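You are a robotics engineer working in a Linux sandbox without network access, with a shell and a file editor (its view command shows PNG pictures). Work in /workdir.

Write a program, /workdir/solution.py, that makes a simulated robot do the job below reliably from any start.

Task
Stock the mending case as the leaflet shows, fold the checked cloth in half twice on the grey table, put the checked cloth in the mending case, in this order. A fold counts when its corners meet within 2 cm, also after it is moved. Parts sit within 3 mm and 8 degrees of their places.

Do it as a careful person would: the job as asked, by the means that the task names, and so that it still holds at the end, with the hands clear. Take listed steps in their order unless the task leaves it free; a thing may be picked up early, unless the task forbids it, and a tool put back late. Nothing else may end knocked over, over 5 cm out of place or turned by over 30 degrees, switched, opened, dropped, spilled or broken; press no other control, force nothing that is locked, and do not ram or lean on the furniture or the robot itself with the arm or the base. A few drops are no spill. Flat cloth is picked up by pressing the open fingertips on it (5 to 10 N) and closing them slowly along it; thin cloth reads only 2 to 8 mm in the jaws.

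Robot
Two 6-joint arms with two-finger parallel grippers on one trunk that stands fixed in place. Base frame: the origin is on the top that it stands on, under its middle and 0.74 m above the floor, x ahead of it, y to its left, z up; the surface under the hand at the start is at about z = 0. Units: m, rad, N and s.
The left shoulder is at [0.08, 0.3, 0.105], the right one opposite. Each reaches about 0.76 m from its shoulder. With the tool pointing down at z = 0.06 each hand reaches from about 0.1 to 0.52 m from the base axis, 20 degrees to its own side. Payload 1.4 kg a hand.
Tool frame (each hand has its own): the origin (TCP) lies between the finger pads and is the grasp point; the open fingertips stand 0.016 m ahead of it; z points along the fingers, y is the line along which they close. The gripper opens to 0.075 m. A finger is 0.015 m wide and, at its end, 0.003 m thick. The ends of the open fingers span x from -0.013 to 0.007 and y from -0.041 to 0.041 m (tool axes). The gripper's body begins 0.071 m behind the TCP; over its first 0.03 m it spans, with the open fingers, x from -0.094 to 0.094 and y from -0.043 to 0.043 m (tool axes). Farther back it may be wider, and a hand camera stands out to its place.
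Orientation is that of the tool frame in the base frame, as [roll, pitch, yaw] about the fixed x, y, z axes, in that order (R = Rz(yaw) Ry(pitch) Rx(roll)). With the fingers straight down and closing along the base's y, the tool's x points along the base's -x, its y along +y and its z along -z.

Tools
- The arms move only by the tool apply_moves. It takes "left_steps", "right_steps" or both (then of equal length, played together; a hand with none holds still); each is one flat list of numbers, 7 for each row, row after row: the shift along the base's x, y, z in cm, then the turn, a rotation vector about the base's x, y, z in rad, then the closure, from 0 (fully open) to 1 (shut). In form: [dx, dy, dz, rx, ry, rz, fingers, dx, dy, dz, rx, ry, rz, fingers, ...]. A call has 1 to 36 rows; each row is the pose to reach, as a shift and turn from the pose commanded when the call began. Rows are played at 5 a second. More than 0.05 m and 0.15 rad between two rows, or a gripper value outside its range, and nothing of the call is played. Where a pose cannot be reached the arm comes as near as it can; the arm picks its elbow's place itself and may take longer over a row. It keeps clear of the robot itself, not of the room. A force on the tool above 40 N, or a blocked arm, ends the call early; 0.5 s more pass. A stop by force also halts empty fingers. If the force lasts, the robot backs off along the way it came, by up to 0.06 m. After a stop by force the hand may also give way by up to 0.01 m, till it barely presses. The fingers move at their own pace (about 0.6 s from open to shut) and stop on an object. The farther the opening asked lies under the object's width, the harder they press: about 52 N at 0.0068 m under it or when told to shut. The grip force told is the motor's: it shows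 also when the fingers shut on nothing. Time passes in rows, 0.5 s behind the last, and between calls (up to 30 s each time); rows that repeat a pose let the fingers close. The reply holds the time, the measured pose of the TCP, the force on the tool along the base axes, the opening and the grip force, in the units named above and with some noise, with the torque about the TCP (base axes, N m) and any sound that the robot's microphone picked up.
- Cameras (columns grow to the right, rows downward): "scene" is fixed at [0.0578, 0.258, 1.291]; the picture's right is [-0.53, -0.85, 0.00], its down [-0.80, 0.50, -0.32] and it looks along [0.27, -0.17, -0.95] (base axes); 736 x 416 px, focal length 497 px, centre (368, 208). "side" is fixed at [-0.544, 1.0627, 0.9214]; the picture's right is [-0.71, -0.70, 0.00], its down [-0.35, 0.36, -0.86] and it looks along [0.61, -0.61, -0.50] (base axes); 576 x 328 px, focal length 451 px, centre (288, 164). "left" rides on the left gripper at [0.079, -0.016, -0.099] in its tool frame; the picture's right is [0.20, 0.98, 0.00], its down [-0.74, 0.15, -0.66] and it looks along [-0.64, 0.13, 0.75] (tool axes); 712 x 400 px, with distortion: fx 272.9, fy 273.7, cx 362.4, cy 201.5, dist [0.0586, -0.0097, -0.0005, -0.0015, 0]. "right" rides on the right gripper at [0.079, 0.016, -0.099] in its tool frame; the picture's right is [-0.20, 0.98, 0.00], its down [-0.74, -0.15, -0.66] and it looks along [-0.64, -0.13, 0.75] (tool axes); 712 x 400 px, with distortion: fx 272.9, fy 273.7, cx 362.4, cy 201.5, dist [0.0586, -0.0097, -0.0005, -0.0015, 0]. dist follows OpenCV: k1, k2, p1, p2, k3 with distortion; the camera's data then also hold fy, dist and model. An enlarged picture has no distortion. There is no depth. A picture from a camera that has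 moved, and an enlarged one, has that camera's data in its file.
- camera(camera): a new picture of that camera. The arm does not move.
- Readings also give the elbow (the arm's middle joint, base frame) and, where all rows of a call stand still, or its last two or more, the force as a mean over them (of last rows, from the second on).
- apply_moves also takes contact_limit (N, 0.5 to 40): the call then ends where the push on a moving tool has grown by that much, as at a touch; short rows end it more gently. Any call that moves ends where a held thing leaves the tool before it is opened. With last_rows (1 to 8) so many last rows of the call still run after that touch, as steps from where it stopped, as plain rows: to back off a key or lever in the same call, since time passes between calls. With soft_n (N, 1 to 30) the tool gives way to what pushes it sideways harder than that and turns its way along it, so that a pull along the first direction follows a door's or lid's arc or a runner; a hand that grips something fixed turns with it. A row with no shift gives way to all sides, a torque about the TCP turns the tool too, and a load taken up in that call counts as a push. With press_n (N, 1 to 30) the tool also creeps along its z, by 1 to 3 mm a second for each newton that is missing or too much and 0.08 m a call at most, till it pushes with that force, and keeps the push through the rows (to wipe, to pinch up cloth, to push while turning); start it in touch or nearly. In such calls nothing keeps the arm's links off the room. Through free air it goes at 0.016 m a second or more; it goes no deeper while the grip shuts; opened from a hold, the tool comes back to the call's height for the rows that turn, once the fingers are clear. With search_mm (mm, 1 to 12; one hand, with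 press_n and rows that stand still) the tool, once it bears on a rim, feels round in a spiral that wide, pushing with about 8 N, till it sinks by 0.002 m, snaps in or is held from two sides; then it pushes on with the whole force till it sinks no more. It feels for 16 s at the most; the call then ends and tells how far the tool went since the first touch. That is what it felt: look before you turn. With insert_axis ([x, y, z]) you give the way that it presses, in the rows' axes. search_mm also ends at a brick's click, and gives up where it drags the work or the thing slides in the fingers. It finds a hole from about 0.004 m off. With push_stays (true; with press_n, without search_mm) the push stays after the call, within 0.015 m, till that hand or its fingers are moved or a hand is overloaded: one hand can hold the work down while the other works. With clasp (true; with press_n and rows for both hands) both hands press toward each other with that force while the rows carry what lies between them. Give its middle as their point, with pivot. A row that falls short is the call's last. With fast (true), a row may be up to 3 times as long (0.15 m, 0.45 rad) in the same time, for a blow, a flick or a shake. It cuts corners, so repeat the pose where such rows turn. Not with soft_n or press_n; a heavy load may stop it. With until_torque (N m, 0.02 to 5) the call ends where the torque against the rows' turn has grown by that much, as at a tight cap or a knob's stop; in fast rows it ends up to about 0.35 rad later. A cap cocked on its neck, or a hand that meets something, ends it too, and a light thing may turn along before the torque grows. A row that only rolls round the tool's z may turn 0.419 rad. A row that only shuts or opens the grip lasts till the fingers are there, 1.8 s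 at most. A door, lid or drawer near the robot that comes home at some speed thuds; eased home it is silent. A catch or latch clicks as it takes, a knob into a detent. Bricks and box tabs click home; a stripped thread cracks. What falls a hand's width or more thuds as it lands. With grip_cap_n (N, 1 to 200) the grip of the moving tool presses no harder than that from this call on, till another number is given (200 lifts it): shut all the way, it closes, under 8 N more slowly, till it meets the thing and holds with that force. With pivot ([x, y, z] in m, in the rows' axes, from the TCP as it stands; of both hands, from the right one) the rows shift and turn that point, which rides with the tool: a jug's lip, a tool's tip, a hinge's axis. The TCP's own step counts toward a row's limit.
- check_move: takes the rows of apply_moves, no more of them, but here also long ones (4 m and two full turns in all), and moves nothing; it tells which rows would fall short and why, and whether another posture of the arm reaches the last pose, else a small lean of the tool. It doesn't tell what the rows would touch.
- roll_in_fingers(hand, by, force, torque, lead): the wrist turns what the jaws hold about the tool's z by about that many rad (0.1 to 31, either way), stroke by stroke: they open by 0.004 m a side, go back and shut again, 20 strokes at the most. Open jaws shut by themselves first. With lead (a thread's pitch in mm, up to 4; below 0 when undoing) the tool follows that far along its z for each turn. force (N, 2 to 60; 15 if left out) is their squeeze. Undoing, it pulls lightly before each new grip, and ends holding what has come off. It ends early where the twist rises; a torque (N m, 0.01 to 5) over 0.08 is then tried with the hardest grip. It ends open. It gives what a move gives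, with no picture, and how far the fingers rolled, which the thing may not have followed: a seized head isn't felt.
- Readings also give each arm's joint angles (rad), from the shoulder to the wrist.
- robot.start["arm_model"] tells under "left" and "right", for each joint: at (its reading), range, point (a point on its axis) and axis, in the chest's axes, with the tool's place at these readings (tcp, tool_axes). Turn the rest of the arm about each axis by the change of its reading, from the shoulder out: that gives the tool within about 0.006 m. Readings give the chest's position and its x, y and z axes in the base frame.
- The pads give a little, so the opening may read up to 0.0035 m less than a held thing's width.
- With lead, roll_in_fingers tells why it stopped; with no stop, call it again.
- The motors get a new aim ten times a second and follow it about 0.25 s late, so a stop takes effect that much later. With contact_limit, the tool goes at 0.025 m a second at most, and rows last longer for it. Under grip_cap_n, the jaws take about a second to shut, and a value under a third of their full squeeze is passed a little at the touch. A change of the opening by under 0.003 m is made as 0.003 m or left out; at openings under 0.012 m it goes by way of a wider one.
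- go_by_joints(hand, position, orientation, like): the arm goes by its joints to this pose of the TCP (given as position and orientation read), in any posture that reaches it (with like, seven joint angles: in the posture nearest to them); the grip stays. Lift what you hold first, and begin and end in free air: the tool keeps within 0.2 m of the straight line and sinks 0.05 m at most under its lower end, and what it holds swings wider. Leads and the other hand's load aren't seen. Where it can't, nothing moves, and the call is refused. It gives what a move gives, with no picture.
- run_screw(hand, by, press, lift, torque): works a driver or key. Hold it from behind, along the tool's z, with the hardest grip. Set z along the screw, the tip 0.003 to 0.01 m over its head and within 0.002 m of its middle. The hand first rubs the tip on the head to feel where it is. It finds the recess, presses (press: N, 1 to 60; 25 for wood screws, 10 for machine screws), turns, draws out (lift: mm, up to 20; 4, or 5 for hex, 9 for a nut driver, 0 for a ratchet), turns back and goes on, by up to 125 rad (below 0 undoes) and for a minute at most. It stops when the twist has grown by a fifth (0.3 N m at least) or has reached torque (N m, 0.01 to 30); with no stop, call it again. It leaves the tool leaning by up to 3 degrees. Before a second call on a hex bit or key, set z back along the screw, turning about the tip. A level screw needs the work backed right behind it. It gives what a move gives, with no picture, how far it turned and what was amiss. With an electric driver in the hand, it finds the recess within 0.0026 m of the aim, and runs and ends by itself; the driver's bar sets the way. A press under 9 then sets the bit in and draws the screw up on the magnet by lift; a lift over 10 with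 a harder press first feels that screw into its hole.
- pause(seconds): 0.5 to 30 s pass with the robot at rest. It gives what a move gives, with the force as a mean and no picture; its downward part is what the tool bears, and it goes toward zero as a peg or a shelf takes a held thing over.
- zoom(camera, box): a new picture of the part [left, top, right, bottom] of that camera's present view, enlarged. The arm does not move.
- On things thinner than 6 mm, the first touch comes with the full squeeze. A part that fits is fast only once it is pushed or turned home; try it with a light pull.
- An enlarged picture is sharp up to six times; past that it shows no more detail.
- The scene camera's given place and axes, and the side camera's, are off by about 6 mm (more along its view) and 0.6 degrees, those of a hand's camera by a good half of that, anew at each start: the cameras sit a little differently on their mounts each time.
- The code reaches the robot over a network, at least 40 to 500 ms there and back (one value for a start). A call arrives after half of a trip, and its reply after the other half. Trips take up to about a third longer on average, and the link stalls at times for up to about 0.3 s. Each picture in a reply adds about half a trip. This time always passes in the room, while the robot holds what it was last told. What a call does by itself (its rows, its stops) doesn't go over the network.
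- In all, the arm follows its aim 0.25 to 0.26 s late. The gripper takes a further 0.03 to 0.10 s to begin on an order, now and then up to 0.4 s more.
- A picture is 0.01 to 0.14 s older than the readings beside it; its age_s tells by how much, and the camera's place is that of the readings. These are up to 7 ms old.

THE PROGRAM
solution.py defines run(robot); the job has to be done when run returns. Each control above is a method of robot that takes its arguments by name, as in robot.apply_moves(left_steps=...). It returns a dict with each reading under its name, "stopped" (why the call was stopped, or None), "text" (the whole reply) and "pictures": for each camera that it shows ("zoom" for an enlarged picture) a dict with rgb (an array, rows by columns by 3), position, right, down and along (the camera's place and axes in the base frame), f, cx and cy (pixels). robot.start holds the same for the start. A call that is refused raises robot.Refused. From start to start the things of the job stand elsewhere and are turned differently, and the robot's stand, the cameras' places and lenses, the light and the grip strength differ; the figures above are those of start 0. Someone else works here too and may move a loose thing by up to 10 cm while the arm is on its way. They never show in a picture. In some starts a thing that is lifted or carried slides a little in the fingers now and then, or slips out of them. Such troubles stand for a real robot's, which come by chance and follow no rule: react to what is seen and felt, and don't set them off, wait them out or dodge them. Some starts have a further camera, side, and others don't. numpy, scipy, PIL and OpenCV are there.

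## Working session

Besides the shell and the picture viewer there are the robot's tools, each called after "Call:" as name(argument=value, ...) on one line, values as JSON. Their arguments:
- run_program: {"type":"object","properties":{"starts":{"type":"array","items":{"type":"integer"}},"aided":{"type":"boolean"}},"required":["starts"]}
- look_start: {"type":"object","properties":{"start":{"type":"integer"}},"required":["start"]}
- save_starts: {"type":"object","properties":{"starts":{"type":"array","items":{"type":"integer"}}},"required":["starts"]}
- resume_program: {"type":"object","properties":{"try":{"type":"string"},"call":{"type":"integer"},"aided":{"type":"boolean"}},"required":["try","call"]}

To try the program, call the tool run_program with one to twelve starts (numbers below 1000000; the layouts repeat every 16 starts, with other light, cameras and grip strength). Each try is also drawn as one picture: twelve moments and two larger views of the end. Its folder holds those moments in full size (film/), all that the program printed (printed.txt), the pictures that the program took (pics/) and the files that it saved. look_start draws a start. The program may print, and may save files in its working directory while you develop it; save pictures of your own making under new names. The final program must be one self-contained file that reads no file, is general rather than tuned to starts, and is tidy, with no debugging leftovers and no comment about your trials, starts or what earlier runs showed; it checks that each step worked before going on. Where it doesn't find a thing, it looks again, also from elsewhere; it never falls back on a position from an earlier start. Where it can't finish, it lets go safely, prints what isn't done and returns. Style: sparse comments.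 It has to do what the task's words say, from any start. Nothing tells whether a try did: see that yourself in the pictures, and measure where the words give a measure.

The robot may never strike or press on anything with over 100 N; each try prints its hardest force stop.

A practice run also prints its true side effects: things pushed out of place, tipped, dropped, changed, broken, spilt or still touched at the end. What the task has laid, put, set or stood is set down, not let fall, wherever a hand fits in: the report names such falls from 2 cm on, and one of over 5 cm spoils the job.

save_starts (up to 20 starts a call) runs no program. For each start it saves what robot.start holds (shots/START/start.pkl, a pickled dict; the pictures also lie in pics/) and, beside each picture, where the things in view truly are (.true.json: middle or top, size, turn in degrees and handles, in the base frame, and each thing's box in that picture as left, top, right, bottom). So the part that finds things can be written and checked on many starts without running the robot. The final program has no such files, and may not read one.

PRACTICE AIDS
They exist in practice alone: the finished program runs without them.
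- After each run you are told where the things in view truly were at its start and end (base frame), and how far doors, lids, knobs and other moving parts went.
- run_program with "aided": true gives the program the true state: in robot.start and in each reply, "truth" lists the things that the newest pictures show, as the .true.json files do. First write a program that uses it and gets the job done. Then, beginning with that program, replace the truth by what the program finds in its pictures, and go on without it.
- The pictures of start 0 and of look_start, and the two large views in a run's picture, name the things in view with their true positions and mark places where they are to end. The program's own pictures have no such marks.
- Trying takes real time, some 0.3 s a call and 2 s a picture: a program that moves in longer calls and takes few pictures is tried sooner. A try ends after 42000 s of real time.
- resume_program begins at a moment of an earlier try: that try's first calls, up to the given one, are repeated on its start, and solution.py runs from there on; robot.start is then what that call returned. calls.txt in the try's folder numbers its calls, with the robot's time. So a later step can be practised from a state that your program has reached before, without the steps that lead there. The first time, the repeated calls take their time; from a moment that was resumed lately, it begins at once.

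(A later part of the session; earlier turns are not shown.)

```bash
cd /workdir && cat > e.py <<'E'
from ed import *
sub('7_cloth.py',"(.6, .55), 0\n","(.6, .55), .005\n")
sub('7_cloth.py',"    SPREAD = .012\n","")
sub('7_cloth.py','''    def pinch(self, arms, attempt):
        """The pinch draws the hands together, and the slack between them would make a lengthwise pleat."""
        super().pinch(arms, attempt)
        left = self.rig.left
        if left in arms:
            self.corners[left] = self.corners[left] - self.SPREAD * self.inward(left)

''','')
E
python3 e.py && cp -r src old/src_v22; cat t168.py t165.py t167.py vw.py; cat src/dev_hooks.py | head -80; python3 t168.py '19[123]'
```

```text
from devlib import *
import re,os
ridge={524:2,526:2,531:2,533:2,541:2,547:2,527:1,542:1,529:1,540:1,404:2,414:2,415:2,405:.5}
out=[]
for name in sorted(os.listdir('runs')):
    if not re.match(sys.argv[1],name): continue
    t=open(f'runs/{name}/log.txt').read()
    if 'STATE fold2' not in t: continue
    w=re.findall(r'NOTE width (\S+)',t); t=t[t.index('STATE ready2'):]
    f=state(f'{name}/state_ready2.pkl'); h=float(re.findall(r'NOTE aside \S+ (\S+)',t)[-1]); a=np.array([-np.sin(h),np.cos(h),0]); b=np.array([np.cos(h),np.sin(h),0])
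    P=lambda tag:np.array([[float(x) for x in w.split(',')] for w in re.findall(rf'now {tag} (.*)',t)[0].replace('|','').split()])
    s=[(P(k)[4]-P(k)[5])@a for k in ('pressed','shut','lift','high')]; p=P('pressed')
    out.append((ridge.get(int(name.split('start')[1]),0),float(w[0]),name,len(w),f.sheet.size.min()*1000,np.round(s),np.round([(p[4]-p[0])@a,(p[4]-p[3])@a]),round((P('lift')[4]-P('lift')[5])@b),re.findall(r'GAP (\S+ \S+)\n',t)[-1]))
for o in sorted(out): print(o[0],o[1],o[2].replace('_start','/'),o[3],'sheet %.0f'%o[4],'spacing',o[5],'to c0,c3',o[6],'skew',o[7],o[8])
"""t165.py REGEX [pre] : top views of the finished second fold"""
from devlib import *
import re,os
ims=[]
for name in sorted(os.listdir('runs')):
    if not re.match(sys.argv[1],name): continue
    t=open(f'runs/{name}/log.txt').read()
    if 'STATE fold2' not in t: continue
    tag='ready2' if sys.argv[2:] else 'fold2'
    V=runviews(name); n1=int(re.findall(rf'(\d+) \d+s +STATE {tag}',t)[-1])
    v=[v for v in V if v['camera']=='scene' and v['n']<=n1 and 'survey' in v['who']][-1]
    c=place(state(f'{name}/state_{tag}.pkl').sheet.frame); a=.19 if sys.argv[2:] else .125
    xs,ys=np.arange(a,-a,-.001),np.arange(.125,-.125,-.001)
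    w=load(v); px=w.project(c+grid(xs,ys,[.006])).reshape(len(xs),-1,2).astype(np.float32)
    im=cv2.remap(bgr(w),px[...,0]-.5,px[...,1]-.5,cv2.INTER_LINEAR)
    m=re.findall(r'max (\d+)',t[:t.index('STATE fold2')])[-1],re.findall(r'max (\d+)',t)[-1]
    cv2.putText(im,f"{name.replace('_start','/')} M{m[0]}>{m[1]} as{float(re.findall(r'NOTE aside (.S+)'.replace('.S','[^ ]'),t)[-1]):.0f}",(3,14),0,.45,(0,255,255),1); ims.append(im)
n=6 if len(ims)<=12 else 8
while len(ims)%n: ims.append(ims[0]*0)
cv2.imwrite('v/a.png',np.vstack([np.hstack(ims[i:i+n]) for i in range(0,len(ims),n)]))
"""t167.py REGEX 'who:cam:k:x,y,s' ... montage in a grid, one cell group per run"""
import sys,re,os
from devlib import *
spec=[s.split(':') for s in sys.argv[2].split()]; cells=[]; W=int(sys.argv[3]) if sys.argv[3:] else 300; H=W*9//16
for name in sorted(os.listdir('runs')):
    if not re.match(sys.argv[1],name): continue
    V=runviews(name); log=open(f'runs/{name}/log.txt').read()
    n0=int((re.findall(r'(\d+) \d+s +STATE ready2',log) or [0])[-1]); ims=[]
    for who,cam,k,*box in spec:
        L=[v for v in V if v['n']>=n0 and who in v['who'] and v['camera'][0]==cam]
        if len(L)<=max(int(k),-1-int(k)): ims.append(np.zeros((H,W,3),np.uint8)); continue
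        v=L[int(k)]; im=cv2.imread(v['file'])
        if box: x,y,s=map(float,box[0].split(',')); h,w=im.shape[:2]; im=im[int(y*h):int((y+s)*h),int(x*w):int((x+s)*w)]
        im=cv2.resize(im,(W,H),interpolation=cv2.INTER_CUBIC if im.shape[1]<W else cv2.INTER_AREA); cv2.putText(im,name.replace('_start','/'),(5,14),0,.45,(0,255,255),1); ims.append(im)
    cells.append(np.hstack(ims))
n=max(1,1800//cells[0].shape[1])
while len(cells)%n: cells.append(cells[0]*0)
cv2.imwrite('v/a.png',np.vstack([np.hstack(cells[i:i+n]) for i in range(0,len(cells),n)]))
"""vw.py "who:camera:k ..." RUN ... -> v/a.png ; k-th view (after ready2) with that caller and camera"""
import sys,re
from devlib import *
rows=[]; spec=[s.split(':') for s in sys.argv[1].split()]; W=1800//len(spec); W=min(W,712); H=W*9//16
for run in sys.argv[2:]:
    name=run.replace('/','_start'); V=runviews(name); log=open(f'runs/{name}/log.txt').read()
    n0=int((re.findall(r'(\d+) \d+s +STATE ready2',log) or [0])[-1]); ims=[]
    for who,cam,k,*box in spec:
        L=[v for v in V if v['n']>=n0 and who in v['who'] and v['camera'][0]==cam]
        if len(L)<=int(k) or not L: ims.append(np.zeros((H,W,3),np.uint8)); continue
        v=L[int(k)]; im=cv2.imread(v['file'])
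        if box: x,y,s=map(float,box[0].split(',')); h,w=im.shape[:2]; im=im[int(y*h):int((y+s)*h),int(x*w):int((x+s)*w)]
        im=cv2.resize(im,(W,H),interpolation=cv2.INTER_AREA); cv2.putText(im,f"{run} {v['n']} {v['camera']}",(5,16),0,.5,(0,255,255),1); ims.append(im)
    rows.append(np.hstack(ims))
cv2.imwrite('v/a.png',np.vstack(rows))


import pickle, time, sys, traceback
np.set_printoptions(precision=4, suppress=True, linewidth=250)
D = dict(n=0, clock=0, truth=[], log=None, views=None, nv=0, all={})
def dev(*a, level=1):
    if D['log'] is None: D['log'] = open('log.txt', 'w')
    def f(x):
        if isinstance(x, (np.ndarray, float, np.floating)): return np.round(np.asarray(x, float), 1 if np.nanmax(np.abs(x), initial=0) > 3.2 else 4)
        return x
    if level <= 2: print(f"{D['n']} {D['clock']:.0f}s", ' ' * (level - 1) * 3, *map(f, a), file=D['log'], flush=True)
def keep(view, camera):
    if D['views'] is None: D['views'] = open('views.pkl', 'wb')
    rig = camera.rig; arm = getattr(rig, camera.name) if camera.name != 'scene' else None
    who = [f.name for f in traceback.extract_stack()[-7:-2] if f.name not in ('look', 'take')]
    view.number = D['nv']; D['nv'] += 1
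    pickle.dump(dict(n=D['n'], camera=camera.name, focal=view.focal, centre=view.centre, frame=view.frame, cast=view.cast, screens=view.screens, truth=D['truth'], who=who,
                     case=rig.room.case, table=rig.room.table, leaflet=rig.room.leaflet, tool=arm and arm.tool, mount=arm and arm.mount, gap=arm and arm.gap, read=arm and arm.read_joints(),
                     held=arm and arm.held and (arm.held.name, arm.held.foot, arm.held.axis), parts=[(p.name, p.foot, p.axis, p.known) for p in rig.room.parts]), D['views']); D['views'].flush()
    dev('view', view.number, camera.name, who[-1], level=2)
def note_call(rig, control, arguments, reply):
    D['n'] += 1; D['clock'] = reply.get('clock', D['clock'])
    if control in ('zoom', 'camera'): D['truth'] = reply.get('truth', []); rig.room.case is not None and true_corners(rig)
    if control == 'apply_moves':
        extra = [l for l in reply['text'].split('\n') if not l.startswith(('left_', 'right_', 'clock', 'chest', 'truth')) and 'joints allow' not in l]
        opts = {k: v for k, v in arguments.items() if 'steps' not in k}
        for h in ('left', 'right'):
            if h + '_steps' in arguments:
                dev('move', h[0], len(arguments[h + '_steps']) // 7, opts or '', place(getattr(rig, h).tool) * 1000, 'F', reply[h + '_contact_force'], 'gap', reply[h + '_finger_gap'], reply[h + '_finger_force'], *extra, level=1 if extra and not opts else 2)
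def save_state(obj, rig, tag):
    robot, rig.robot = rig.robot, None
    def plain(o, memo={}):
        return o
    class P(pickle.Pickler):
        def persistent_id(self, o):
            return o.__name__ if isinstance(o, type) and globals().get(o.__name__) is o and o.__module__ == Rig.__module__ else None
    with open(f'state_{tag}.pkl', 'wb') as f: P(f).dump(obj)
    rig.robot = robot; dev('STATE', tag)
def load_state(data):
    import io
    class U(pickle.Unpickler):
        def persistent_load(self, name): return globals()[name]
    return U(io.BytesIO(data)).load()
def resume(robot):
    robot.start = {**robot.start, **robot.pause(seconds=.5)} if 'left_position' not in robot.start else robot.start
    st = min(map(load_state, globals().get('STATES') or [STATE]), key=lambda s: sum(norm(np.array(getattr(s, 'rig', s).reading[k]) - robot.start[k]) for k in ('left_position', 'right_position')) + .01 * abs(getattr(s, 'rig', s).reading['clock'] - robot.start['clock'])); rig = getattr(st, 'rig', st); rig.robot = robot; rig.call('pause', seconds=.5)
    for a in rig.arms:
        a.opening = a.gap if a.read('finger_force') < 3 else 0
        if norm(place(a.aim) - place(a.read_pose)) > .012: a.retake_aim()
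    return st, rig
def dev_cloth(tag):
    for c in D['truth']:
        if c['name'] == 'checked cloth':
            C = np.array(c['own_corners']) * 1000; d = np.sort(norm(C[:, None] - C)[np.triu_indices(4, 1)]); d = d[d < 120]
            show = lambda v: ','.join(str(int(round(x))) for x in v)
            if len(d) == 2:
                text = ' '.join(f'{i}{j}:{show(C[j, :2] - C[i, :2])} z{show(C[[i, j], 2])}' for i in range(4) for j in range(i + 1, 4) if norm(C[i] - C[j]) < 120)
            elif len(d) == 6: text = f'@{show(C[:, :2].mean(0))} ' + ' '.join(f'{i}:{show(C[i] - C[0])}' for i in (3, 2, 1))
            else: text = ' '.join(map(show, C))
            dev('cloth', tag, '|', text, '| max', int(d.max(initial=0)), c['top_z'], c['lies_open'])
def true_corners(rig):
    for c in D['truth']:
        if c['name'] == 'mending case' and 'top' in c: D['tcase'] = np.array([c['top'][0] - .18, c['top'][1], 0])
    for c in D['truth']:
        if c['name'] == 'checked cloth' and 'tcase' in D: return apply(rig.room.case, np.array(c['own_corners']) - D['tcase'])
def dev_corner(arm, corner):
    C = true_corners(arm.rig)
    if corner is None: dev('corner', arm.side, None)
    elif C is not None:
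        e = (C - corner) * 1000; dev('corner', arm.side[0], traceback.extract_stack()[-3].name, *[f'{i}:{x[0]:.0f},{x[1]:.0f},{x[2]:.0f}' for i, x in enumerate(e) if norm(x) < 45])
def dev_held(arms):
    C = true_corners(arms[0].rig)
    if C is not None: dev('held', *[f'{a.side[0]}{i}:{x[0]:.0f},{x[1]:.0f},{x[2]:.0f}' for a in arms for i, x in enumerate(apply(inverse(a.tool), C) * 1000) if norm(x) < 70], 'gaps', *[a.gap * 1000 for a in arms])
def dev_now(rig, tag):
    if T.get('now'): rig.call('camera', camera='scene'); C = true_corners(rig); dev('now', tag, *[f'{x[0]:.0f},{x[1]:.0f},{x[2]:.0f}' for x in C * 1000], '|', *[f'{x[0]:.0f},{x[1]:.0f},{x[2]:.0f}' for a in rig.arms for x in [tip(a.tool) * 1000]])
def dev_room(arm, tools):
    if not T.get('room'): return
    j = backward(arm.root, np.array(tools)); hand = np.vstack([finger_balls(arm.gap), HAND_BALLS * arm.mirror]); sets = (*LINK_BALLS, hand)
    pts = np.concatenate([apply(f, b[:, :3]) for f, b in zip(links(arm.root, j), sets)], 1)
    d = arm.room.distance(pts) - np.vstack(sets)[:, 3]; own = self_clearance(arm.side, j, hand).min(); m = np.minimum(j - LOWER, UPPER - j).min()
0 144.0 192/412 1 sheet 173 spacing [110. 107. 103. 105.] to c0,c3 [146. 145.] skew -6 2.4 1.7
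0 145.2 192/408 1 sheet 173 spacing [109. 103. 102. 105.] to c0,c3 [143. 146.] skew -7 2.6 2.4
0 146.1 192/2 1 sheet 173 spacing [111. 107. 102. 104.] to c0,c3 [146. 145.] skew -1 2.5 2.8
0 146.6 193/13 1 sheet 174 spacing [112. 109. 111. 111.] to c0,c3 [143. 142.] skew -4 2.8 2.0
0 146.7 192/13 1 sheet 172 spacing [110. 105. 103. 105.] to c0,c3 [142. 142.] skew -5 2.8 2.4
0 147.3 192/403 1 sheet 176 spacing [113. 109. 105. 107.] to c0,c3 [145. 146.] skew -6 2.9 2.7
0 147.9 191/536 1 sheet 176 spacing [111. 105. 104. 106.] to c0,c3 [140. 146.] skew -2 2.8 3.2
0 148.7 191/546 1 sheet 178 spacing [114. 109. 104. 104.] to c0,c3 [143. 147.] skew -11 2.9 2.9
0 149.2 192/6 1 sheet 172 spacing [111. 105. 103. 105.] to c0,c3 [143. 144.] skew -1 2.7 2.5
0 149.7 193/409 1 sheet 175 spacing [114. 109. 111. 110.] to c0,c3 [144. 146.] skew -7 3.0 1.9
0 150.0 191/537 1 sheet 176 spacing [113. 109. 105. 107.] to c0,c3 [142. 142.] skew -8 2.3 2.0
0 150.0 192/409 1 sheet 176 spacing [114. 108. 105. 108.] to c0,c3 [143. 144.] skew -8 2.7 1.9
0 150.9 193/45 1 sheet 176 spacing [115. 112. 115. 115.] to c0,c3 [145. 144.] skew -6 3.0 2.7
0 151.4 193/401 1 sheet 177 spacing [114. 109. 111. 112.] to c0,c3 [144. 146.] skew -9 2.3 2.6
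0 151.9 191/538 1 sheet 172 spacing [115. 109. 105. 111.] to c0,c3 [148. 146.] skew -5 2.5 2.4
0 152.0 192/0 1 sheet 173 spacing [113. 108. 104. 108.] to c0,c3 [142. 141.] skew -2 2.4 2.6
0 152.6 193/406 1 sheet 176 spacing [114. 110. 112. 114.] to c0,c3 [144. 143.] skew -8 2.5 2.7
0 153.2 191/543 1 sheet 179 spacing [112. 107. 105. 109.] to c0,c3 [143. 146.] skew -11 2.9 2.6
0 153.3 193/410 1 sheet 175 spacing [116. 113. 116. 116.] to c0,c3 [147. 145.] skew -10 2.3 2.7
0 155.5 193/400 1 sheet 176 spacing [117. 111. 112. 113.] to c0,c3 [144. 138.] skew -5 2.8 2.8
0 155.9 193/0 1 sheet 175 spacing [115. 110. 112. 114.] to c0,c3 [139. 146.] skew -3 3.1 2.9
0 156.3 191/539 1 sheet 179 spacing [122. 118. 111. 113.] to c0,c3 [149. 156.] skew -8 2.5 3.2
0 160.8 191/544 1 sheet 175 spacing [115. 113. 108. 111.] to c0,c3 [145. 137.] skew -10 2.4 2.6
0.5 152.5 192/405 1 sheet 169 spacing [113. 108. 101. 106.] to c0,c3 [144. 144.] skew -11 2.8 2.4
0.5 155.4 193/405 1 sheet 165 spacing [113. 110. 110. 112.] to c0,c3 [145. 141.] skew -8 2.4 2.8
1 146.9 191/540 1 sheet 172 spacing [111. 104.  93.  97.] to c0,c3 [148. 147.] skew -14 2.3 2.7
1 154.6 191/529 1 sheet 176 spacing [117. 118. 110. 114.] to c0,c3 [147. 153.] skew -1 2.4 2.1
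1 155.5 191/542 1 sheet 172 spacing [118. 112. 107. 113.] to c0,c3 [144. 145.] skew -10 3.0 2.6
2 148.8 193/414 1 sheet 172 spacing [113. 104. 107. 107.] to c0,c3 [140. 142.] skew -6 1.9 3.2
2 151.5 193/404 1 sheet 175 spacing [116. 109. 110. 110.] to c0,c3 [146. 150.] skew -13 3.1 2.4
2 153.3 191/547 1 sheet 178 spacing [116. 107. 103. 105.] to c0,c3 [148. 148.] skew -11 4.1 3.1
2 153.8 192/414 1 sheet 171 spacing [115. 111. 104. 107.] to c0,c3 [144. 145.] skew -12 2.5 2.7
2 154.0 192/404 1 sheet 175 spacing [118. 115. 107. 112.] to c0,c3 [147. 153.] skew -13 2.4 2.4
2 158.0 191/541 1 sheet 172 spacing [120. 112. 107. 110.] to c0,c3 [148. 139.] skew -12 3.2 2.8
2 158.8 193/415 1 sheet 176 spacing [116. 113. 112. 114.] to c0,c3 [144. 138.] skew -12 2.5 2.7
2 159.0 192/415 1 sheet 175 spacing [113. 109. 101. 106.] to c0,c3 [144. 146.] skew -9 2.5 2.5
```

```bash
cd /workdir && cat > t170.py <<'E'
from devlib import *
import re,os
ridge={'189/524':2,'189/526':2,'189/531':2,'189/533':2,'191/541':2,'191/547':2,'189/527':1,'191/542':1,'191/529':1,'191/540':1,'192/404':2,'192/414':2,'192/415':2,'192/405':.5,'193/0':1.5,'193/405':1.5,'193/406':1.5,'193/414':1.5,'193/415':1.5}
out=[]
for name in sorted(os.listdir('runs')):
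    if not re.match(sys.argv[1],name): continue
    T_=open(f'runs/{name}/log.txt').read()
    if 'STATE fold2' not in T_: continue
    w=re.findall(r'NOTE width (\S+)',T_); i=T_.index('STATE ready2'); t=T_[i:]
    pre=re.findall(r'cloth sheet .*\| (.*) \| max (\d+) (\S+)',T_[:i])[-1]
    post=re.findall(r'cloth sheet .*\| (.*) \| max (\d+) (\S+)',T_[:T_.index('STATE fold2')])[-1]
    f=state(f'{name}/state_ready2.pkl'); h=float(re.findall(r'NOTE aside \S+ (\S+)',t)[-1])
    def P(tag,k=0):
        L=re.findall(rf'now {tag} (.*)',t)
        return np.array([[float(x) for x in w.split(',')] for w in L[k].replace('|','').split()]) if L else None
    p=P('pressed')
    if p is None: continue
    b=unit(flat(p[0]+p[3]-p[1]-p[2])); a=np.cross(Z,b)
    key=name.replace('_start','/'); lay=int(key.split('/')[1])%16
    sk=[round((P(k)[4]-P(k)[5])@b) for k in ('pressed','shut','lift')]
    sp=re.findall(r'splays (.*)',T_)[-1]
    out.append((ridge.get(key,0),key,'N' if lay in (0,5,6,12,14,15) else 'm' if lay in (8,10) else 'f',f'w{float(w[0]):.0f}',f'axis err {heading(b)-h:+.3f}','skew',sk,'Ldepth',round((p[0]+p[3]-2*p[4])@b/2),'Rdepth',round((p[0]+p[3]-2*p[5])@b/2),'topz',pre[2],post[2],'M',post[1],sp,pre[0]))
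for o in sorted(out): print(*o)
E
python3 t170.py '189|19[123]'
```

```text
0 189/522 m w150 axis err +0.003 skew [-6, -8, -8] Ldepth 14 Rdepth 8 topz 0.016 0.02 M 15 0.6 0.55 03:-11,-4 z1,2 12:-5,-2 z1,2
0 189/523 f w155 axis err +0.017 skew [-12, -10, -6] Ldepth 15 Rdepth 3 topz 0.015 0.02 M 21 0.6 0.55 03:-15,1 z1,3 12:-8,4 z1,4
0 189/525 f w146 axis err +0.008 skew [-7, -4, -4] Ldepth 12 Rdepth 5 topz 0.014 0.018 M 20 0.6 0.55 03:-13,-6 z1,1 12:-6,0 z1,3
0 189/528 N w149 axis err +0.009 skew [-8, -6, -5] Ldepth 13 Rdepth 5 topz 0.015 0.021 M 14 0.6 0.67 03:-13,-9 z1,1 12:-8,4 z1,2
0 189/530 f w153 axis err +0.014 skew [-13, -10, -10] Ldepth 16 Rdepth 3 topz 0.015 0.019 M 15 0.6 0.55 03:-15,-3 z1,1 12:-7,3 z1,2
0 189/532 f w150 axis err +0.012 skew [-11, -13, -11] Ldepth 15 Rdepth 4 topz 0.015 0.019 M 19 0.6 0.55 03:-14,-6 z1,1 12:-6,-2 z1,2
0 191/536 m w148 axis err +0.016 skew [2, 2, 0] Ldepth 3 Rdepth 5 topz 0.015 0.023 M 25 0.6 0.55 03:-13,-6 z1,1 12:-5,0 z1,4
0 191/537 f w150 axis err +0.010 skew [-8, -8, -7] Ldepth 15 Rdepth 7 topz 0.014 0.019 M 13 0.6 0.55 03:-11,0 z1,3 12:-2,-1 z1,4
0 191/538 m w152 axis err +0.002 skew [-7, -9, -5] Ldepth 16 Rdepth 9 topz 0.015 0.018 M 13 0.6 0.55 03:-13,1 z1,3 12:-5,3 z1,5
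0 191/539 f w156 axis err -0.006 skew [-10, -7, -8] Ldepth 14 Rdepth 5 topz 0.016 0.021 M 18 0.6 0.55 03:-13,-8 z1,1 12:-8,-8 z1,2
0 191/543 N w153 axis err -0.001 skew [-11, -10, -11] Ldepth 16 Rdepth 6 topz 0.015 0.019 M 15 0.6 0.55 03:-12,-6 z1,1 12:-10,7 z1,1
0 191/544 N w161 axis err +0.020 skew [-9, -7, -8] Ldepth 17 Rdepth 8 topz 0.016 0.02 M 12 0.6 0.67 03:-12,6 z1,6 12:-4,3 z1,3
0 191/546 f w149 axis err +0.006 skew [-8, -7, -10] Ldepth 13 Rdepth 5 topz 0.015 0.02 M 14 0.6 0.55 03:-14,-5 z1,1 12:-7,0 z1,4
0 192/0 N w152 axis err +0.011 skew [-5, -2, -1] Ldepth 10 Rdepth 5 topz 0.015 0.021 M 17 0.6 0.59 03:-12,-2 z1,3 12:-4,2 z1,3
0 192/13 f w147 axis err +0.005 skew [-6, -4, -4] Ldepth 11 Rdepth 5 topz 0.015 0.022 M 14 0.6 0.55 03:-12,-1 z1,3 12:-4,-2 z1,2
0 192/2 f w146 axis err +0.008 skew [-11, -10, 0] Ldepth 13 Rdepth 1 topz 0.015 0.021 M 20 0.6 0.55 03:-12,0 z1,3 12:-4,0 z1,4
0 192/403 f w147 axis err +0.005 skew [-4, -5, -6] Ldepth 11 Rdepth 7 topz 0.015 0.02 M 12 0.6 0.55 03:-11,-1 z1,3 12:-3,0 z1,3
0 192/408 m w145 axis err +0.010 skew [-6, -5, -6] Ldepth 9 Rdepth 3 topz 0.014 0.019 M 12 0.6 0.55 03:-14,-5 z1,1 12:-7,2 z1,2
0 192/409 f w150 axis err +0.012 skew [-7, -8, -7] Ldepth 14 Rdepth 7 topz 0.014 0.018 M 15 0.6 0.55 03:-13,-2 z1,3 12:-6,2 z1,3
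0 192/412 N w144 axis err +0.012 skew [-9, -10, -5] Ldepth 14 Rdepth 5 topz 0.015 0.021 M 19 0.6 0.67 03:-14,-2 z1,3 12:-8,6 z1,2
0 192/6 N w149 axis err +0.003 skew [-4, 0, -1] Ldepth 11 Rdepth 7 topz 0.015 0.022 M 15 0.6 0.67 03:-13,-4 z1,2 12:-6,2 z1,3
0 193/13 f w147 axis err +0.007 skew [-4, -5, -4] Ldepth 9 Rdepth 6 topz 0.015 0.023 M 15 0.6 0.55 03:-11,0 z1,3 12:-2,-2 z1,2
0 193/400 N w156 axis err +0.011 skew [-7, -10, -4] Ldepth 13 Rdepth 6 topz 0.015 0.023 M 21 0.6 0.67 03:-13,6 z1,7 12:-4,1 z1,2
0 193/401 f w151 axis err +0.007 skew [-8, -8, -9] Ldepth 15 Rdepth 6 topz 0.015 0.038 M 17 0.6 0.55 03:-14,-2 z1,3 12:-7,6 z1,3
0 193/404 f w152 axis err +0.015 skew [-12, -14, -11] Ldepth 16 Rdepth 4 topz 0.014 0.018 M 17 0.6 0.55 03:-14,-5 z1,1 12:-7,1 z1,2
0 193/409 f w150 axis err +0.008 skew [-7, -9, -6] Ldepth 14 Rdepth 7 topz 0.015 0.019 M 15 0.6 0.55 03:-14,-2 z1,2 12:-8,6 z1,2
0 193/410 m w153 axis err +0.003 skew [-7, -8, -9] Ldepth 15 Rdepth 7 topz 0.015 0.023 M 13 0.6 0.55 03:-13,0 z1,3 12:-7,5 z1,5
0 193/45 f w151 axis err +0.009 skew [-6, -7, -5] Ldepth 12 Rdepth 6 topz 0.015 0.019 M 21 0.6 0.55 03:-12,1 z1,3 12:-5,1 z1,5
0.5 192/405 N w152 axis err +0.008 skew [-6, -7, -10] Ldepth 14 Rdepth 8 topz 0.015 0.026 M 12 0.6 0.59 03:-12,-2 z1,3 12:-6,6 z1,2
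1 189/527 N w150 axis err +0.011 skew [-5, -2, -6] Ldepth 11 Rdepth 6 topz 0.015 0.025 M 14 0.6 0.67 03:-11,-4 z1,3 12:-4,1 z1,3
1 191/529 f w155 axis err -0.034 skew [-7, -9, -5] Ldepth 13 Rdepth 6 topz 0.016 0.018 M 19 0.6 0.55 03:-12,-8 z1,1 12:-5,-7 z1,1
1 191/540 N w147 axis err +0.005 skew [-8, -7, -13] Ldepth 18 Rdepth 10 topz 0.015 0.032 M 29 0.6 0.67 03:-13,-2 z1,3 12:-7,5 z1,5
1 191/542 N w156 axis err +0.009 skew [-8, -11, -10] Ldepth 14 Rdepth 6 topz 0.015 0.024 M 14 0.6 0.63 03:-15,-5 z1,2 12:-10,6 z1,3
1.5 193/0 N w156 axis err +0.009 skew [-6, 0, -3] Ldepth 10 Rdepth 4 topz 0.016 0.04 M 23 0.6 0.63 03:-10,-9 z1,5 12:-5,0 z1,5
1.5 193/405 N w155 axis err +0.013 skew [-7, -7, -7] Ldepth 15 Rdepth 8 topz 0.016 0.026 M 13 0.6 0.59 03:-13,3 z1,3 12:-5,3 z1,3
1.5 193/406 N w153 axis err +0.010 skew [-9, -6, -7] Ldepth 16 Rdepth 7 topz 0.015 0.036 M 21 0.6 0.59 03:-15,-2 z1,3 12:-8,5 z1,5
1.5 193/414 N w149 axis err +0.015 skew [-5, 3, -5] Ldepth 10 Rdepth 5 topz 0.015 0.036 M 19 0.6 0.59 03:-14,-5 z1,2 12:-8,6 z1,3
1.5 193/415 N w159 axis err +0.018 skew [-7, -8, -10] Ldepth 14 Rdepth 7 topz 0.015 0.039 M 16 0.6 0.63 03:-14,4 z1,7 12:-5,5 z1,2
2 189/524 N w161 axis err +0.005 skew [-10, -9, -9] Ldepth 16 Rdepth 6 topz 0.015 0.038 M 18 0.6 0.67 03:-14,1 z1,3 12:-7,5 z1,2
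2 189/526 N w154 axis err +0.008 skew [-10, -7, -8] Ldepth 16 Rdepth 7 topz 0.015 0.036 M 19 0.6 0.59 03:-11,-3 z1,3 12:-4,2 z1,2
2 189/531 f w157 axis err +0.005 skew [-14, -14, -13] Ldepth 19 Rdepth 5 topz 0.015 0.037 M 13 0.6 0.55 03:-14,-1 z1,3 12:-7,6 z1,2
2 189/533 N w149 axis err +0.010 skew [-5, 2, -3] Ldepth 10 Rdepth 5 topz 0.014 0.029 M 21 0.6 0.63 03:-13,-5 z1,2 12:-9,5 z1,3
2 191/541 f w158 axis err +0.023 skew [-10, -11, -9] Ldepth 16 Rdepth 6 topz 0.015 0.039 M 27 0.6 0.55 03:-13,7 z1,6 12:-5,3 z1,3
2 191/547 f w153 axis err +0.003 skew [-13, -9, -11] Ldepth 17 Rdepth 4 topz 0.015 0.046 M 29 0.6 0.55 03:-14,-1 z1,3 12:-7,2 z1,3
2 192/404 f w154 axis err +0.003 skew [-13, -13, -13] Ldepth 18 Rdepth 5 topz 0.017 0.045 M 19 0.6 0.55 03:-11,-6 z1,1 12:-3,-7 z2,2
2 192/414 N w154 axis err +0.011 skew [-12, -8, -11] Ldepth 18 Rdepth 5 topz 0.015 0.038 M 11 0.6 0.63 03:-14,-4 z1,3 12:-8,6 z1,3
2 192/415 N w159 axis err +0.002 skew [-10, -12, -9] Ldepth 17 Rdepth 6 topz 0.015 0.04 M 36 0.6 0.63 03:-13,-5 z1,2 12:-6,6 z1,3
```

```bash
cd /workdir && cat > t171.py <<'E'
from devlib import *
import re,os,collections
R=collections.defaultdict(list)
for name in sorted(os.listdir('runs')):
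    if not re.match(sys.argv[1],name) or not os.path.exists(f'runs/{name}/log.txt'): continue
    T_=open(f'runs/{name}/log.txt').read()
    if 'STATE fold2' not in T_: continue
    post=re.findall(r'cloth sheet .*\| (.*) \| max (\d+) (\S+)',T_[:T_.index('STATE fold2')])
    if not post: continue
    post=post[-1]
    run,st=name.split('_start'); lay=int(st)%16
    R[run].append(('N' if lay in (0,5,6,12,14,15) else 'f',round(float(post[2])*1000),int(post[1]),st))
for run,L in R.items():
    s=open(f'runs/{run}_start{L[0][3]}/solution.py').read()
    cfg=re.findall(r'LAYERS, INSETS.* = 2, (.*)',s)
    print(run,cfg[-1:] ,'N',sorted(l[1] for l in L if l[0]=='N'),'f',sorted(l[1] for l in L if l[0]=='f'))
A=[l for L in R.values() for l in L]
for lo,hi in ((0,21),(21,25),(25,33),(33,99)):
    M=np.array([l[2] for l in A if lo<=l[1]<hi]); print(lo,hi,len(M),M.mean().round(1),np.median(M),(M<=18).mean().round(2))
E
python3 t171.py '1[4-9]'
```

```text
140 ['(.028, .028), (.6, .55), .005'] N [] f [30]
141 ['(.028, .028), (.6, .55), .005'] N [28] f [21, 22, 25, 26, 26, 27]
142 ['(.028, .027), (.6, .55), .005'] N [24, 25, 27] f [21, 21, 23, 25, 25, 26, 30, 30, 34]
143 ['(.028, .027), (.6, .55), .005'] N [25, 37] f [20, 23, 25, 27, 27, 32, 35, 35, 36, 37]
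144 ['(.028, .027), (.6, .55), .005'] N [] f [22, 22, 24, 25, 41, 44]
145 ['(.028, .027), (.6, .55), .005'] N [25, 38] f [20, 21, 22, 23, 23, 24, 26, 30, 37, 43]
146 ['(.028, .029), (.6, .55), .005'] N [24, 28] f [20, 21, 22, 22, 23, 26, 27, 40, 41, 46]
147 ['(.028, .029), (.6, .55), .005'] N [23, 25] f [20, 21, 23, 24, 24, 24, 24, 26, 27, 35]
148 ['(.028, .03), (.6, .55), .005'] N [20, 37] f [18, 19, 19, 19, 20, 20, 22, 25, 26, 41]
149 ['(.028, .03), (.6, .55), .005'] N [22, 26] f [21, 21, 23, 23, 37, 38, 39, 41]
150 ['(.028, .029), (.6, .55), .005'] N [26] f [21, 22, 23, 24, 24, 26, 26, 39, 39, 40]
151 ['(.028, .029), (.6, .55), .005'] N [25, 33] f [18, 19, 20, 20, 22, 23, 26, 27, 28, 29]
152 ['(.028, .029), (.031, .027), (.6, .55), .011, .005'] N [33, 36] f [18, 20, 23, 25, 29, 35, 36, 38, 49]
153 ['(.028, .029), (.03, .0285), (.6, .55), .011, .005'] N [20, 36] f [20, 22, 22, 23, 24, 27, 30, 32, 36, 42]
154 ['(.028, .032), (.03, .0295), (.6, .55), .011, .005'] N [18, 30] f [18, 19, 19, 21, 22, 26, 27, 36, 38, 38]
155 ['(.028, .032), (.03, .0285), (.6, .55), .011, .005'] N [24, 25] f [19, 19, 19, 19, 20, 20, 21, 22, 34, 38]
156 ['(.028, .032), (.03, .0285), (.6, .55), .011, .005'] N [23, 24] f [19, 19, 20, 20, 21, 22, 22, 24]
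157 ['(.028, .032), (.03, .0285), (.6, .55), .011, .005'] N [31, 36] f [18, 18, 19, 19, 20, 22, 27, 36, 38, 39]
158 ['(.028, .032), (.03, .0285), (.6, .55), .011, .005'] N [] f [18, 19, 19, 19, 20, 22, 23, 27, 29, 34]
159 ['(.028, .032), (.03, .0285), (.6, .55), .011, .005'] N [33] f [18, 19, 20, 25, 37]
160 ['(.028, .032), (.03, .0285), (.6, .55), .005'] N [29, 39] f [19, 19, 20, 21, 22, 22, 24, 24, 25, 28]
161 ['(.028, .032), (.03, .0285), (.6, .55), .005'] N [23] f [20, 20, 20, 21, 21, 24]
163 ['(.028, .032), (.03, .0285), (.6, .55), .005'] N [24, 26] f [25, 26, 27]
164 ['(.028, .032), (.03, .0285), (.6, .55), .005'] N [23, 31] f [19, 20, 21, 21, 21, 23, 24, 26, 27, 29]
165 ['(.028, .032), (.03, .0285), (.6, .55), .005'] N [24, 25, 29] f [18, 19, 20, 20, 23, 23, 26]
171 ['(.028, .032), (.03, .0285), (.6, .55), .005'] N [23, 29] f [18, 19, 20, 20, 20, 20, 21, 25, 29, 39]
173 ['(.028, .032), (.03, .0285), (.6, .55), .005'] N [] f [21, 22, 22, 34]
174 ['(.028, .032), (.03, .0285), (.6, .55), .005'] N [28] f [19, 20]
175 ['(.028, .032), (.03, .0285), (.6, .55), .005'] N [24, 25, 25, 26] f [20, 22, 22, 37, 40, 49]
176 ['(.028, .032), (.03, .0285), (.6, .55), .005'] N [22, 23, 23, 27, 28] f [19, 20, 24, 25, 27, 38]
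177 ['(.028, .032), (.03, .0285), (.6, .55), .005'] N [20, 22, 28] f [19, 20, 20, 23, 25, 27, 37, 38]
178 ['(.028, .032), (.03, .0285), (.6, .55), .005'] N [34, 38] f [17, 19, 19, 20, 20, 20, 20, 24, 39, 49]
179 ['(.028, .032), (.03, .0285), (.6, .55), .005'] N [18, 27] f [20, 22, 29, 30, 31, 37]
180 ['(.028, .032), (.03, .0285), (.6, .55), .005'] N [20, 23, 24, 25, 27, 30] f [18, 19, 19, 21, 23, 39]
181 ['(.028, .032), (.03, .0285), (.6, .55), .005'] N [23, 25, 25, 25, 25, 26] f [20, 21, 29, 31, 34, 36]
183 ['(.028, .032), (.03, .0285), (.6, .55), .005'] N [24, 24, 29, 30, 45] f [19, 19, 21, 25, 25, 27, 39]
184 ['(.028, .032), (.03, .0285), (.6, .55), .005'] N [22, 22, 23, 40] f [18, 20, 20, 23, 24, 37, 43]
185 ['(.028, .032), (.03, .0285), (.6, .55), .005'] N [24, 35, 37, 40] f [17, 17, 20, 22, 22, 35, 38]
186 ['(.028, .032), (.03, .0285), (.6, .55), .005'] N [21, 22, 24, 34] f [18, 21, 21, 21, 24, 24]
188 ['(.028, .032), (.03, .0285), (.6, .55), .005'] N [31] f [24]
189 ['(.028, .032), (.03, .0285), (.6, .55), .005'] N [21, 25, 29, 36, 38] f [18, 19, 19, 20, 20, 37]
191 ['(.028, .032), (.03, .0285), (.6, .55), .005'] N [19, 20, 24, 32] f [18, 18, 19, 20, 21, 23, 39, 46]
192 ['(.028, .032), (.03, .0285), (.6, .55), .005'] N [21, 21, 22, 26, 38, 40] f [18, 19, 20, 21, 22, 45]
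193 ['(.028, .032), (.03, .0285), (.6, .55), 0'] N [23, 26, 36, 36, 39, 40] f [18, 19, 19, 23, 23, 38]
0 21 113 16.6 15.0 0.73
21 25 132 17.5 16.0 0.67
25 33 106 18.0 16.0 0.63
33 99 87 21.6 20.0 0.4
```

```bash
cd /workdir && cat > t172.py <<'E'
from devlib import *
import re,os
out=[]
for name in sorted(os.listdir('runs')):
    if not re.match(sys.argv[1],name) or not os.path.exists(f'runs/{name}/log.txt'): continue
    T_=open(f'runs/{name}/log.txt').read()
    if 'STATE slid' not in T_: continue
    pat=r'cloth sheet \[.*?\] \S+ \[ *(\S+) +(\S+)\] (\S+) \| (.*) \| max (\d+) (\S+)'
    a=re.findall(pat,T_[:T_.index('STATE fold2')])[-1]; b=re.findall(pat,T_)[-1]
    f=lambda a:(round(max(abs(float(a[0])-166.5),abs(float(a[1])-166.5))),float(a[2]),int(a[4]))
    out.append((f(b),f(a),name,b[:2]))
for o in sorted(out)[-14:]: print(*o)
print()
for o in sorted(out,key=lambda o:o[0][1])[:10]: print(*o)
print(len(out))
for o in sorted(out,key=lambda o:-o[0][2])[:10]: print(*o)
E
python3 t172.py '18[3-9]|19'; python3 build.py final; awk 'length>125{print FILENAME": "FNR": "length}' solution.py | wc -l; awk '{print length}' solution.py | sort -n | tail -3; head -30 solution.py
```

```text
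2579 lines
15
136
138
148
"""Stock the mending case, fold the checked cloth twice and lay it in the case."""
from contextlib import suppress
from functools import cached_property, partial
from itertools import product

import cv2
import numpy as np
from scipy.optimize import least_squares, linear_sum_assignment
from scipy.spatial.transform import Rotation, Slerp

PI = np.pi
X, Y, Z = np.eye(3)


class Trouble(Exception):
    """A step did not work."""


class Stopped(Trouble):
    """The robot broke off a move."""


# A pose or a search that has no solution shows as a ValueError or an IndexError.
SETBACKS = Trouble, ValueError, IndexError


# ---------------------------------------------------------------- geometry

def norm(v):
    return np.linalg.norm(v, axis=-1)Traceback (most recent call last):
  File "/workdir/t172.py", line 9, in <module>
    a=re.findall(pat,T_[:T_.index('STATE fold2')])[-1]; b=re.findall(pat,T_)[-1]
                         ~~~~~~~~^^^^^^^^^^^^^^^
ValueError: substring not found
```

```bash
cd /workdir && cat > lint.py <<'E'
import ast,re,sys,collections
src=open('solution.py').read(); tree=ast.parse(src)
loads=collections.Counter(); attrs=collections.Counter()
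for n in ast.walk(tree):
    if isinstance(n,ast.Name) and isinstance(n.ctx,ast.Load): loads[n.id]+=1
    if isinstance(n,ast.Attribute) and isinstance(n.ctx,ast.Load): attrs[n.attr]+=1
defined=set()
for n in tree.body:
    names=[]
    if isinstance(n,(ast.Import,ast.ImportFrom)): names=[(a.asname or a.name) for a in n.names]
    elif isinstance(n,(ast.FunctionDef,ast.ClassDef)): names=[n.name]
    elif isinstance(n,ast.Assign): names=[m.id for t in n.targets for m in ast.walk(t) if isinstance(m,ast.Name)]
    defined|=set(names)
    for x in names:
        if not loads[x] and x!='run': print('unused global',x,n.lineno)
    if isinstance(n,ast.ClassDef):
        for m in n.body:
            ms=[m.name] if isinstance(m,ast.FunctionDef) else [k.id for t in getattr(m,'targets',[getattr(m,'target',None)]) if t for k in ast.walk(t) if isinstance(k,ast.Name)]
            for x in ms:
                if not attrs[x] and not x.startswith('__'): print('unused member',n.name,x,m.lineno)
for n in ast.walk(tree):
    if isinstance(n,ast.Attribute) and isinstance(n.ctx,ast.Store) and not attrs[n.attr]: print('attr never read',n.attr,n.lineno)
import builtins
def funcs(b):
    for n in b:
        if isinstance(n,ast.FunctionDef): yield n
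        elif isinstance(n,ast.ClassDef): yield from funcs(n.body)
for f in funcs(tree.body):
    st={m.id for m in ast.walk(f) if isinstance(m,ast.Name) and isinstance(m.ctx,ast.Store)}|{m.arg for m in ast.walk(f) if isinstance(m,ast.arg)}|{m.name for m in ast.walk(f) if isinstance(m,(ast.FunctionDef,ast.ExceptHandler)) and m is not f and m.name}
    ld={m.id for m in ast.walk(f) if isinstance(m,ast.Name) and isinstance(m.ctx,ast.Load)}
    for x in st-ld-{'_','self'}: print('unused local',f.name,x,f.lineno)
    for x in ld-st-defined-set(dir(builtins)): print('UNDEFINED',f.name,x,f.lineno)
for i,l in enumerate(src.split('\n'),1):
    if len(l)>int(sys.argv[1]): print('long',i,len(l),l.strip()[:60])
    if re.search(r'\bdev|\bT\.|\bD\[|save_state|truth|print\(',l): print('dev?',i,l.strip())
E
python3 lint.py 126; grep -n '# ' solution.py | grep -v '^[0-9]*:# --'
```

```text
unused global linear_sum_assignment 8
unused global CAMERA 107
unused member View ground 281
long 924 132 return fit.merit - (fit is not unmoved) * (.1 + .4 * norm(fi
long 1320 138 rows[arm] = arm.aim_for(tools), np.repeat(np.broadcast_to(ar
long 1543 131 if part.merit > .38 and not any(old.distance(part.middle) < 
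long 1550 131 centre, radius = (self.fallen.foot, .1 + .03 * self.searches
long 1641 131 options = [(cost + seat_costs.get(lean, 50) + .02 / spare + 
long 1733 129 tools = pose(spot + held.shape.resting_height(matrices @ (he
long 1822 134 arm.quiver(line(arm.goal, shifted(arm.tool, spot + (part.sha
long 1975 128 for outside, inside, step, turns in ((reach + .02, reach + .
long 2145 133 self.rig.carry({arm: [shifted(arm.goal, .02 * Z), shifted(ar
long 2188 148 ((.016, 0), (.012, 1), (.008, 2), (.004, 3), (.002, 4), (.00
long 2292 131 self.rig.play({arm: ([self.tool(arm, onward + gap / 2, .01, 
long 2359 136 choices += [(left_over + abs(ahead - lead) / 2, dict(zip(rig
dev? 2579 print('Not done: ' + '; '.join(faults) if faults else 'Done.')
23:# A pose or a search that has no solution shows as a ValueError or an IndexError.
209:# log(R/G) and log(B/G) in neutral light, their tolerances, and brightness against the table
390:# The case's frame lies on the table under the middle peg, with x towards the tray.
397:# x, y, height of the mouth, height of the part's foot when home
619:        # No camera sees what stands out from the wall behind the right arm.
1468:    # So far all frames share the scene camera's error.
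1736:        # What the hand cannot tip far enough is set down crosswise, to be taken from its other end.
2027:            # Cloth that gives way between the fingers is reported as a lost hold.
2437:            # Where the case is near, the strip lies aslant, so that the right hand reaches it and lands clear of the case.
```

```bash
cd /workdir && sed -i "s/if 'STATE slid' not in T_: continue/if 'STATE slid' not in T_ or 'STATE fold2' not in T_: continue/" t172.py && python3 t172.py '18[3-9]|19'; for n in 107 924 1320 1543 1550 1641 1642 1733 1822 1975; do sed -n ${n}p solution.py; done; sed -n 279,286p solution.py; grep -n "CAMERA\b\|\.ground(" src/*.py devlib.py mock.py x/c20.py x/full.py; awk 'length>120' solution.py | wc -l
```

```text
(16, 0.86, 25) (14, 0.88, 29) 191_start540 ('180.', '183.')
(16, 0.86, 27) (16, 0.87, 27) 183_start13 ('182.', '171.')
(16, 0.87, 19) (16, 0.86, 16) 193_start415 ('182.', '174.')
(16, 0.88, 16) (16, 0.88, 14) 189_start527 ('165.', '182.')
(16, 0.9, 15) (10, 0.89, 14) 183_start405 ('169.', '182.')
(16, 0.91, 23) (14, 0.91, 21) 193_start45 ('174.', '183.')
(16, 0.92, 27) (28, 0.9, 27) 191_start541 ('183.', '175.')
(20, 0.84, 23) (20, 0.89, 25) 183_start415 ('173.', '186.')
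(22, 0.87, 12) (18, 0.92, 13) 186_start6 ('169.', '189.')
(24, 0.83, 21) (14, 0.87, 18) 189_start524 ('171.', '191.')
(24, 0.87, 17) (24, 0.87, 17) 184_start415 ('173.', '190.')
(24, 0.89, 17) (18, 0.92, 15) 192_start6 ('177.', '190.')
(26, 0.9, 16) (14, 0.91, 19) 191_start529 ('173.', '192.')
(30, 0.86, 13) (16, 0.92, 12) 191_start544 ('171.', '197.')

(24, 0.83, 21) (14, 0.87, 18) 189_start524 ('171.', '191.')
(20, 0.84, 23) (20, 0.89, 25) 183_start415 ('173.', '186.')
(10, 0.85, 16) (14, 0.9, 13) 186_start405 ('176.', '174.')
(16, 0.86, 27) (16, 0.87, 27) 183_start13 ('182.', '171.')
(16, 0.86, 25) (14, 0.88, 29) 191_start540 ('180.', '183.')
(30, 0.86, 13) (16, 0.92, 12) 191_start544 ('171.', '197.')
(24, 0.87, 17) (24, 0.87, 17) 184_start415 ('173.', '190.')
(4, 0.87, 23) (6, 0.89, 18) 185_start511 ('168.', '170.')
(22, 0.87, 12) (18, 0.92, 13) 186_start6 ('169.', '189.')
(6, 0.87, 34) (20, 0.86, 36) 192_start415 ('166.', '172.')
93
(6, 0.87, 34) (20, 0.86, 36) 192_start415 ('166.', '172.')
(14, 0.88, 30) (12, 0.94, 19) 186_start401 ('176.', '180.')
(16, 0.86, 27) (16, 0.87, 27) 183_start13 ('182.', '171.')
(16, 0.92, 27) (28, 0.9, 27) 191_start541 ('183.', '175.')
(6, 0.89, 27) (10, 0.91, 23) 193_start0 ('171.', '173.')
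(12, 0.88, 26) (12, 0.91, 21) 193_start400 ('179.', '175.')
(4, 0.88, 25) (8, 0.9, 24) 183_start406 ('170.', '168.')
(8, 0.91, 25) (12, 0.9, 24) 186_start9 ('174.', '172.')
(16, 0.86, 25) (14, 0.88, 29) 191_start540 ('180.', '183.')
(6, 0.93, 24) (8, 0.92, 26) 183_start0 ('168.', '172.')
CAMERA = pose([.078, .017, -.0997], rot([-.5154, -.632, 1.6906]))
        return fit.merit - (fit is not unmoved) * (.1 + .4 * norm(fit.axis - part.axis) + 10 * norm(flat(fit.middle - part.middle)))
            rows[arm] = arm.aim_for(tools), np.repeat(np.broadcast_to(arm.opening if openings is None else openings, len(splits)), splits)
            if part.merit > .38 and not any(old.distance(part.middle) < .006 or doubtful and old.hides(part.middle[None], view.eye)
        centre, radius = (self.fallen.foot, .1 + .03 * self.searches) if self.fallen else (apply(case, PARTS_MIDDLE), PARTS_SPREAD)
            options = [(cost + seat_costs.get(lean, 50) + .02 / spare + self.failures * self.rig.random.uniform(0, 4), tool, spare)
                       for spare in (.028, .016) for tool, lean, cost in zip(*self.holds(part, all_leans, spare, part))]
        tools = pose(spot + held.shape.resting_height(matrices @ (held.axis * [1, 0, 1])) * Z - matrices @ held.middle, matrices)
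        arm.quiver(line(arm.goal, shifted(arm.tool, spot + (part.shape.resting_height(part.axis) - .003) * Z - part.middle), .002), 1)
    for outside, inside, step, turns in ((reach + .02, reach + .04, .002, span(.24, .06)), (.032, .06, .0008, span(.15, .025))):
        return self.centre - .5 + self.focal * local[..., :2] / np.maximum(local[..., 2:], .005)

    def ground(self, pixels, height):
        slopes = (pixels + .5 - self.centre) / self.focal
        rays = slopes @ self.frame[:3, :2].T + self.frame[:3, 2]
        return self.eye + rays * (height - self.eye[2]) / np.minimum(rays[..., 2:], -1e-3)

    def shows(self, pixels):
src/1_geometry.py:107:CAMERA = pose([.078, .017, -.0997], rot([-.5154, -.632, 1.6906]))
devlib.py:30:def fingers_in_camera(gap,mount=CAMERA):
37
```

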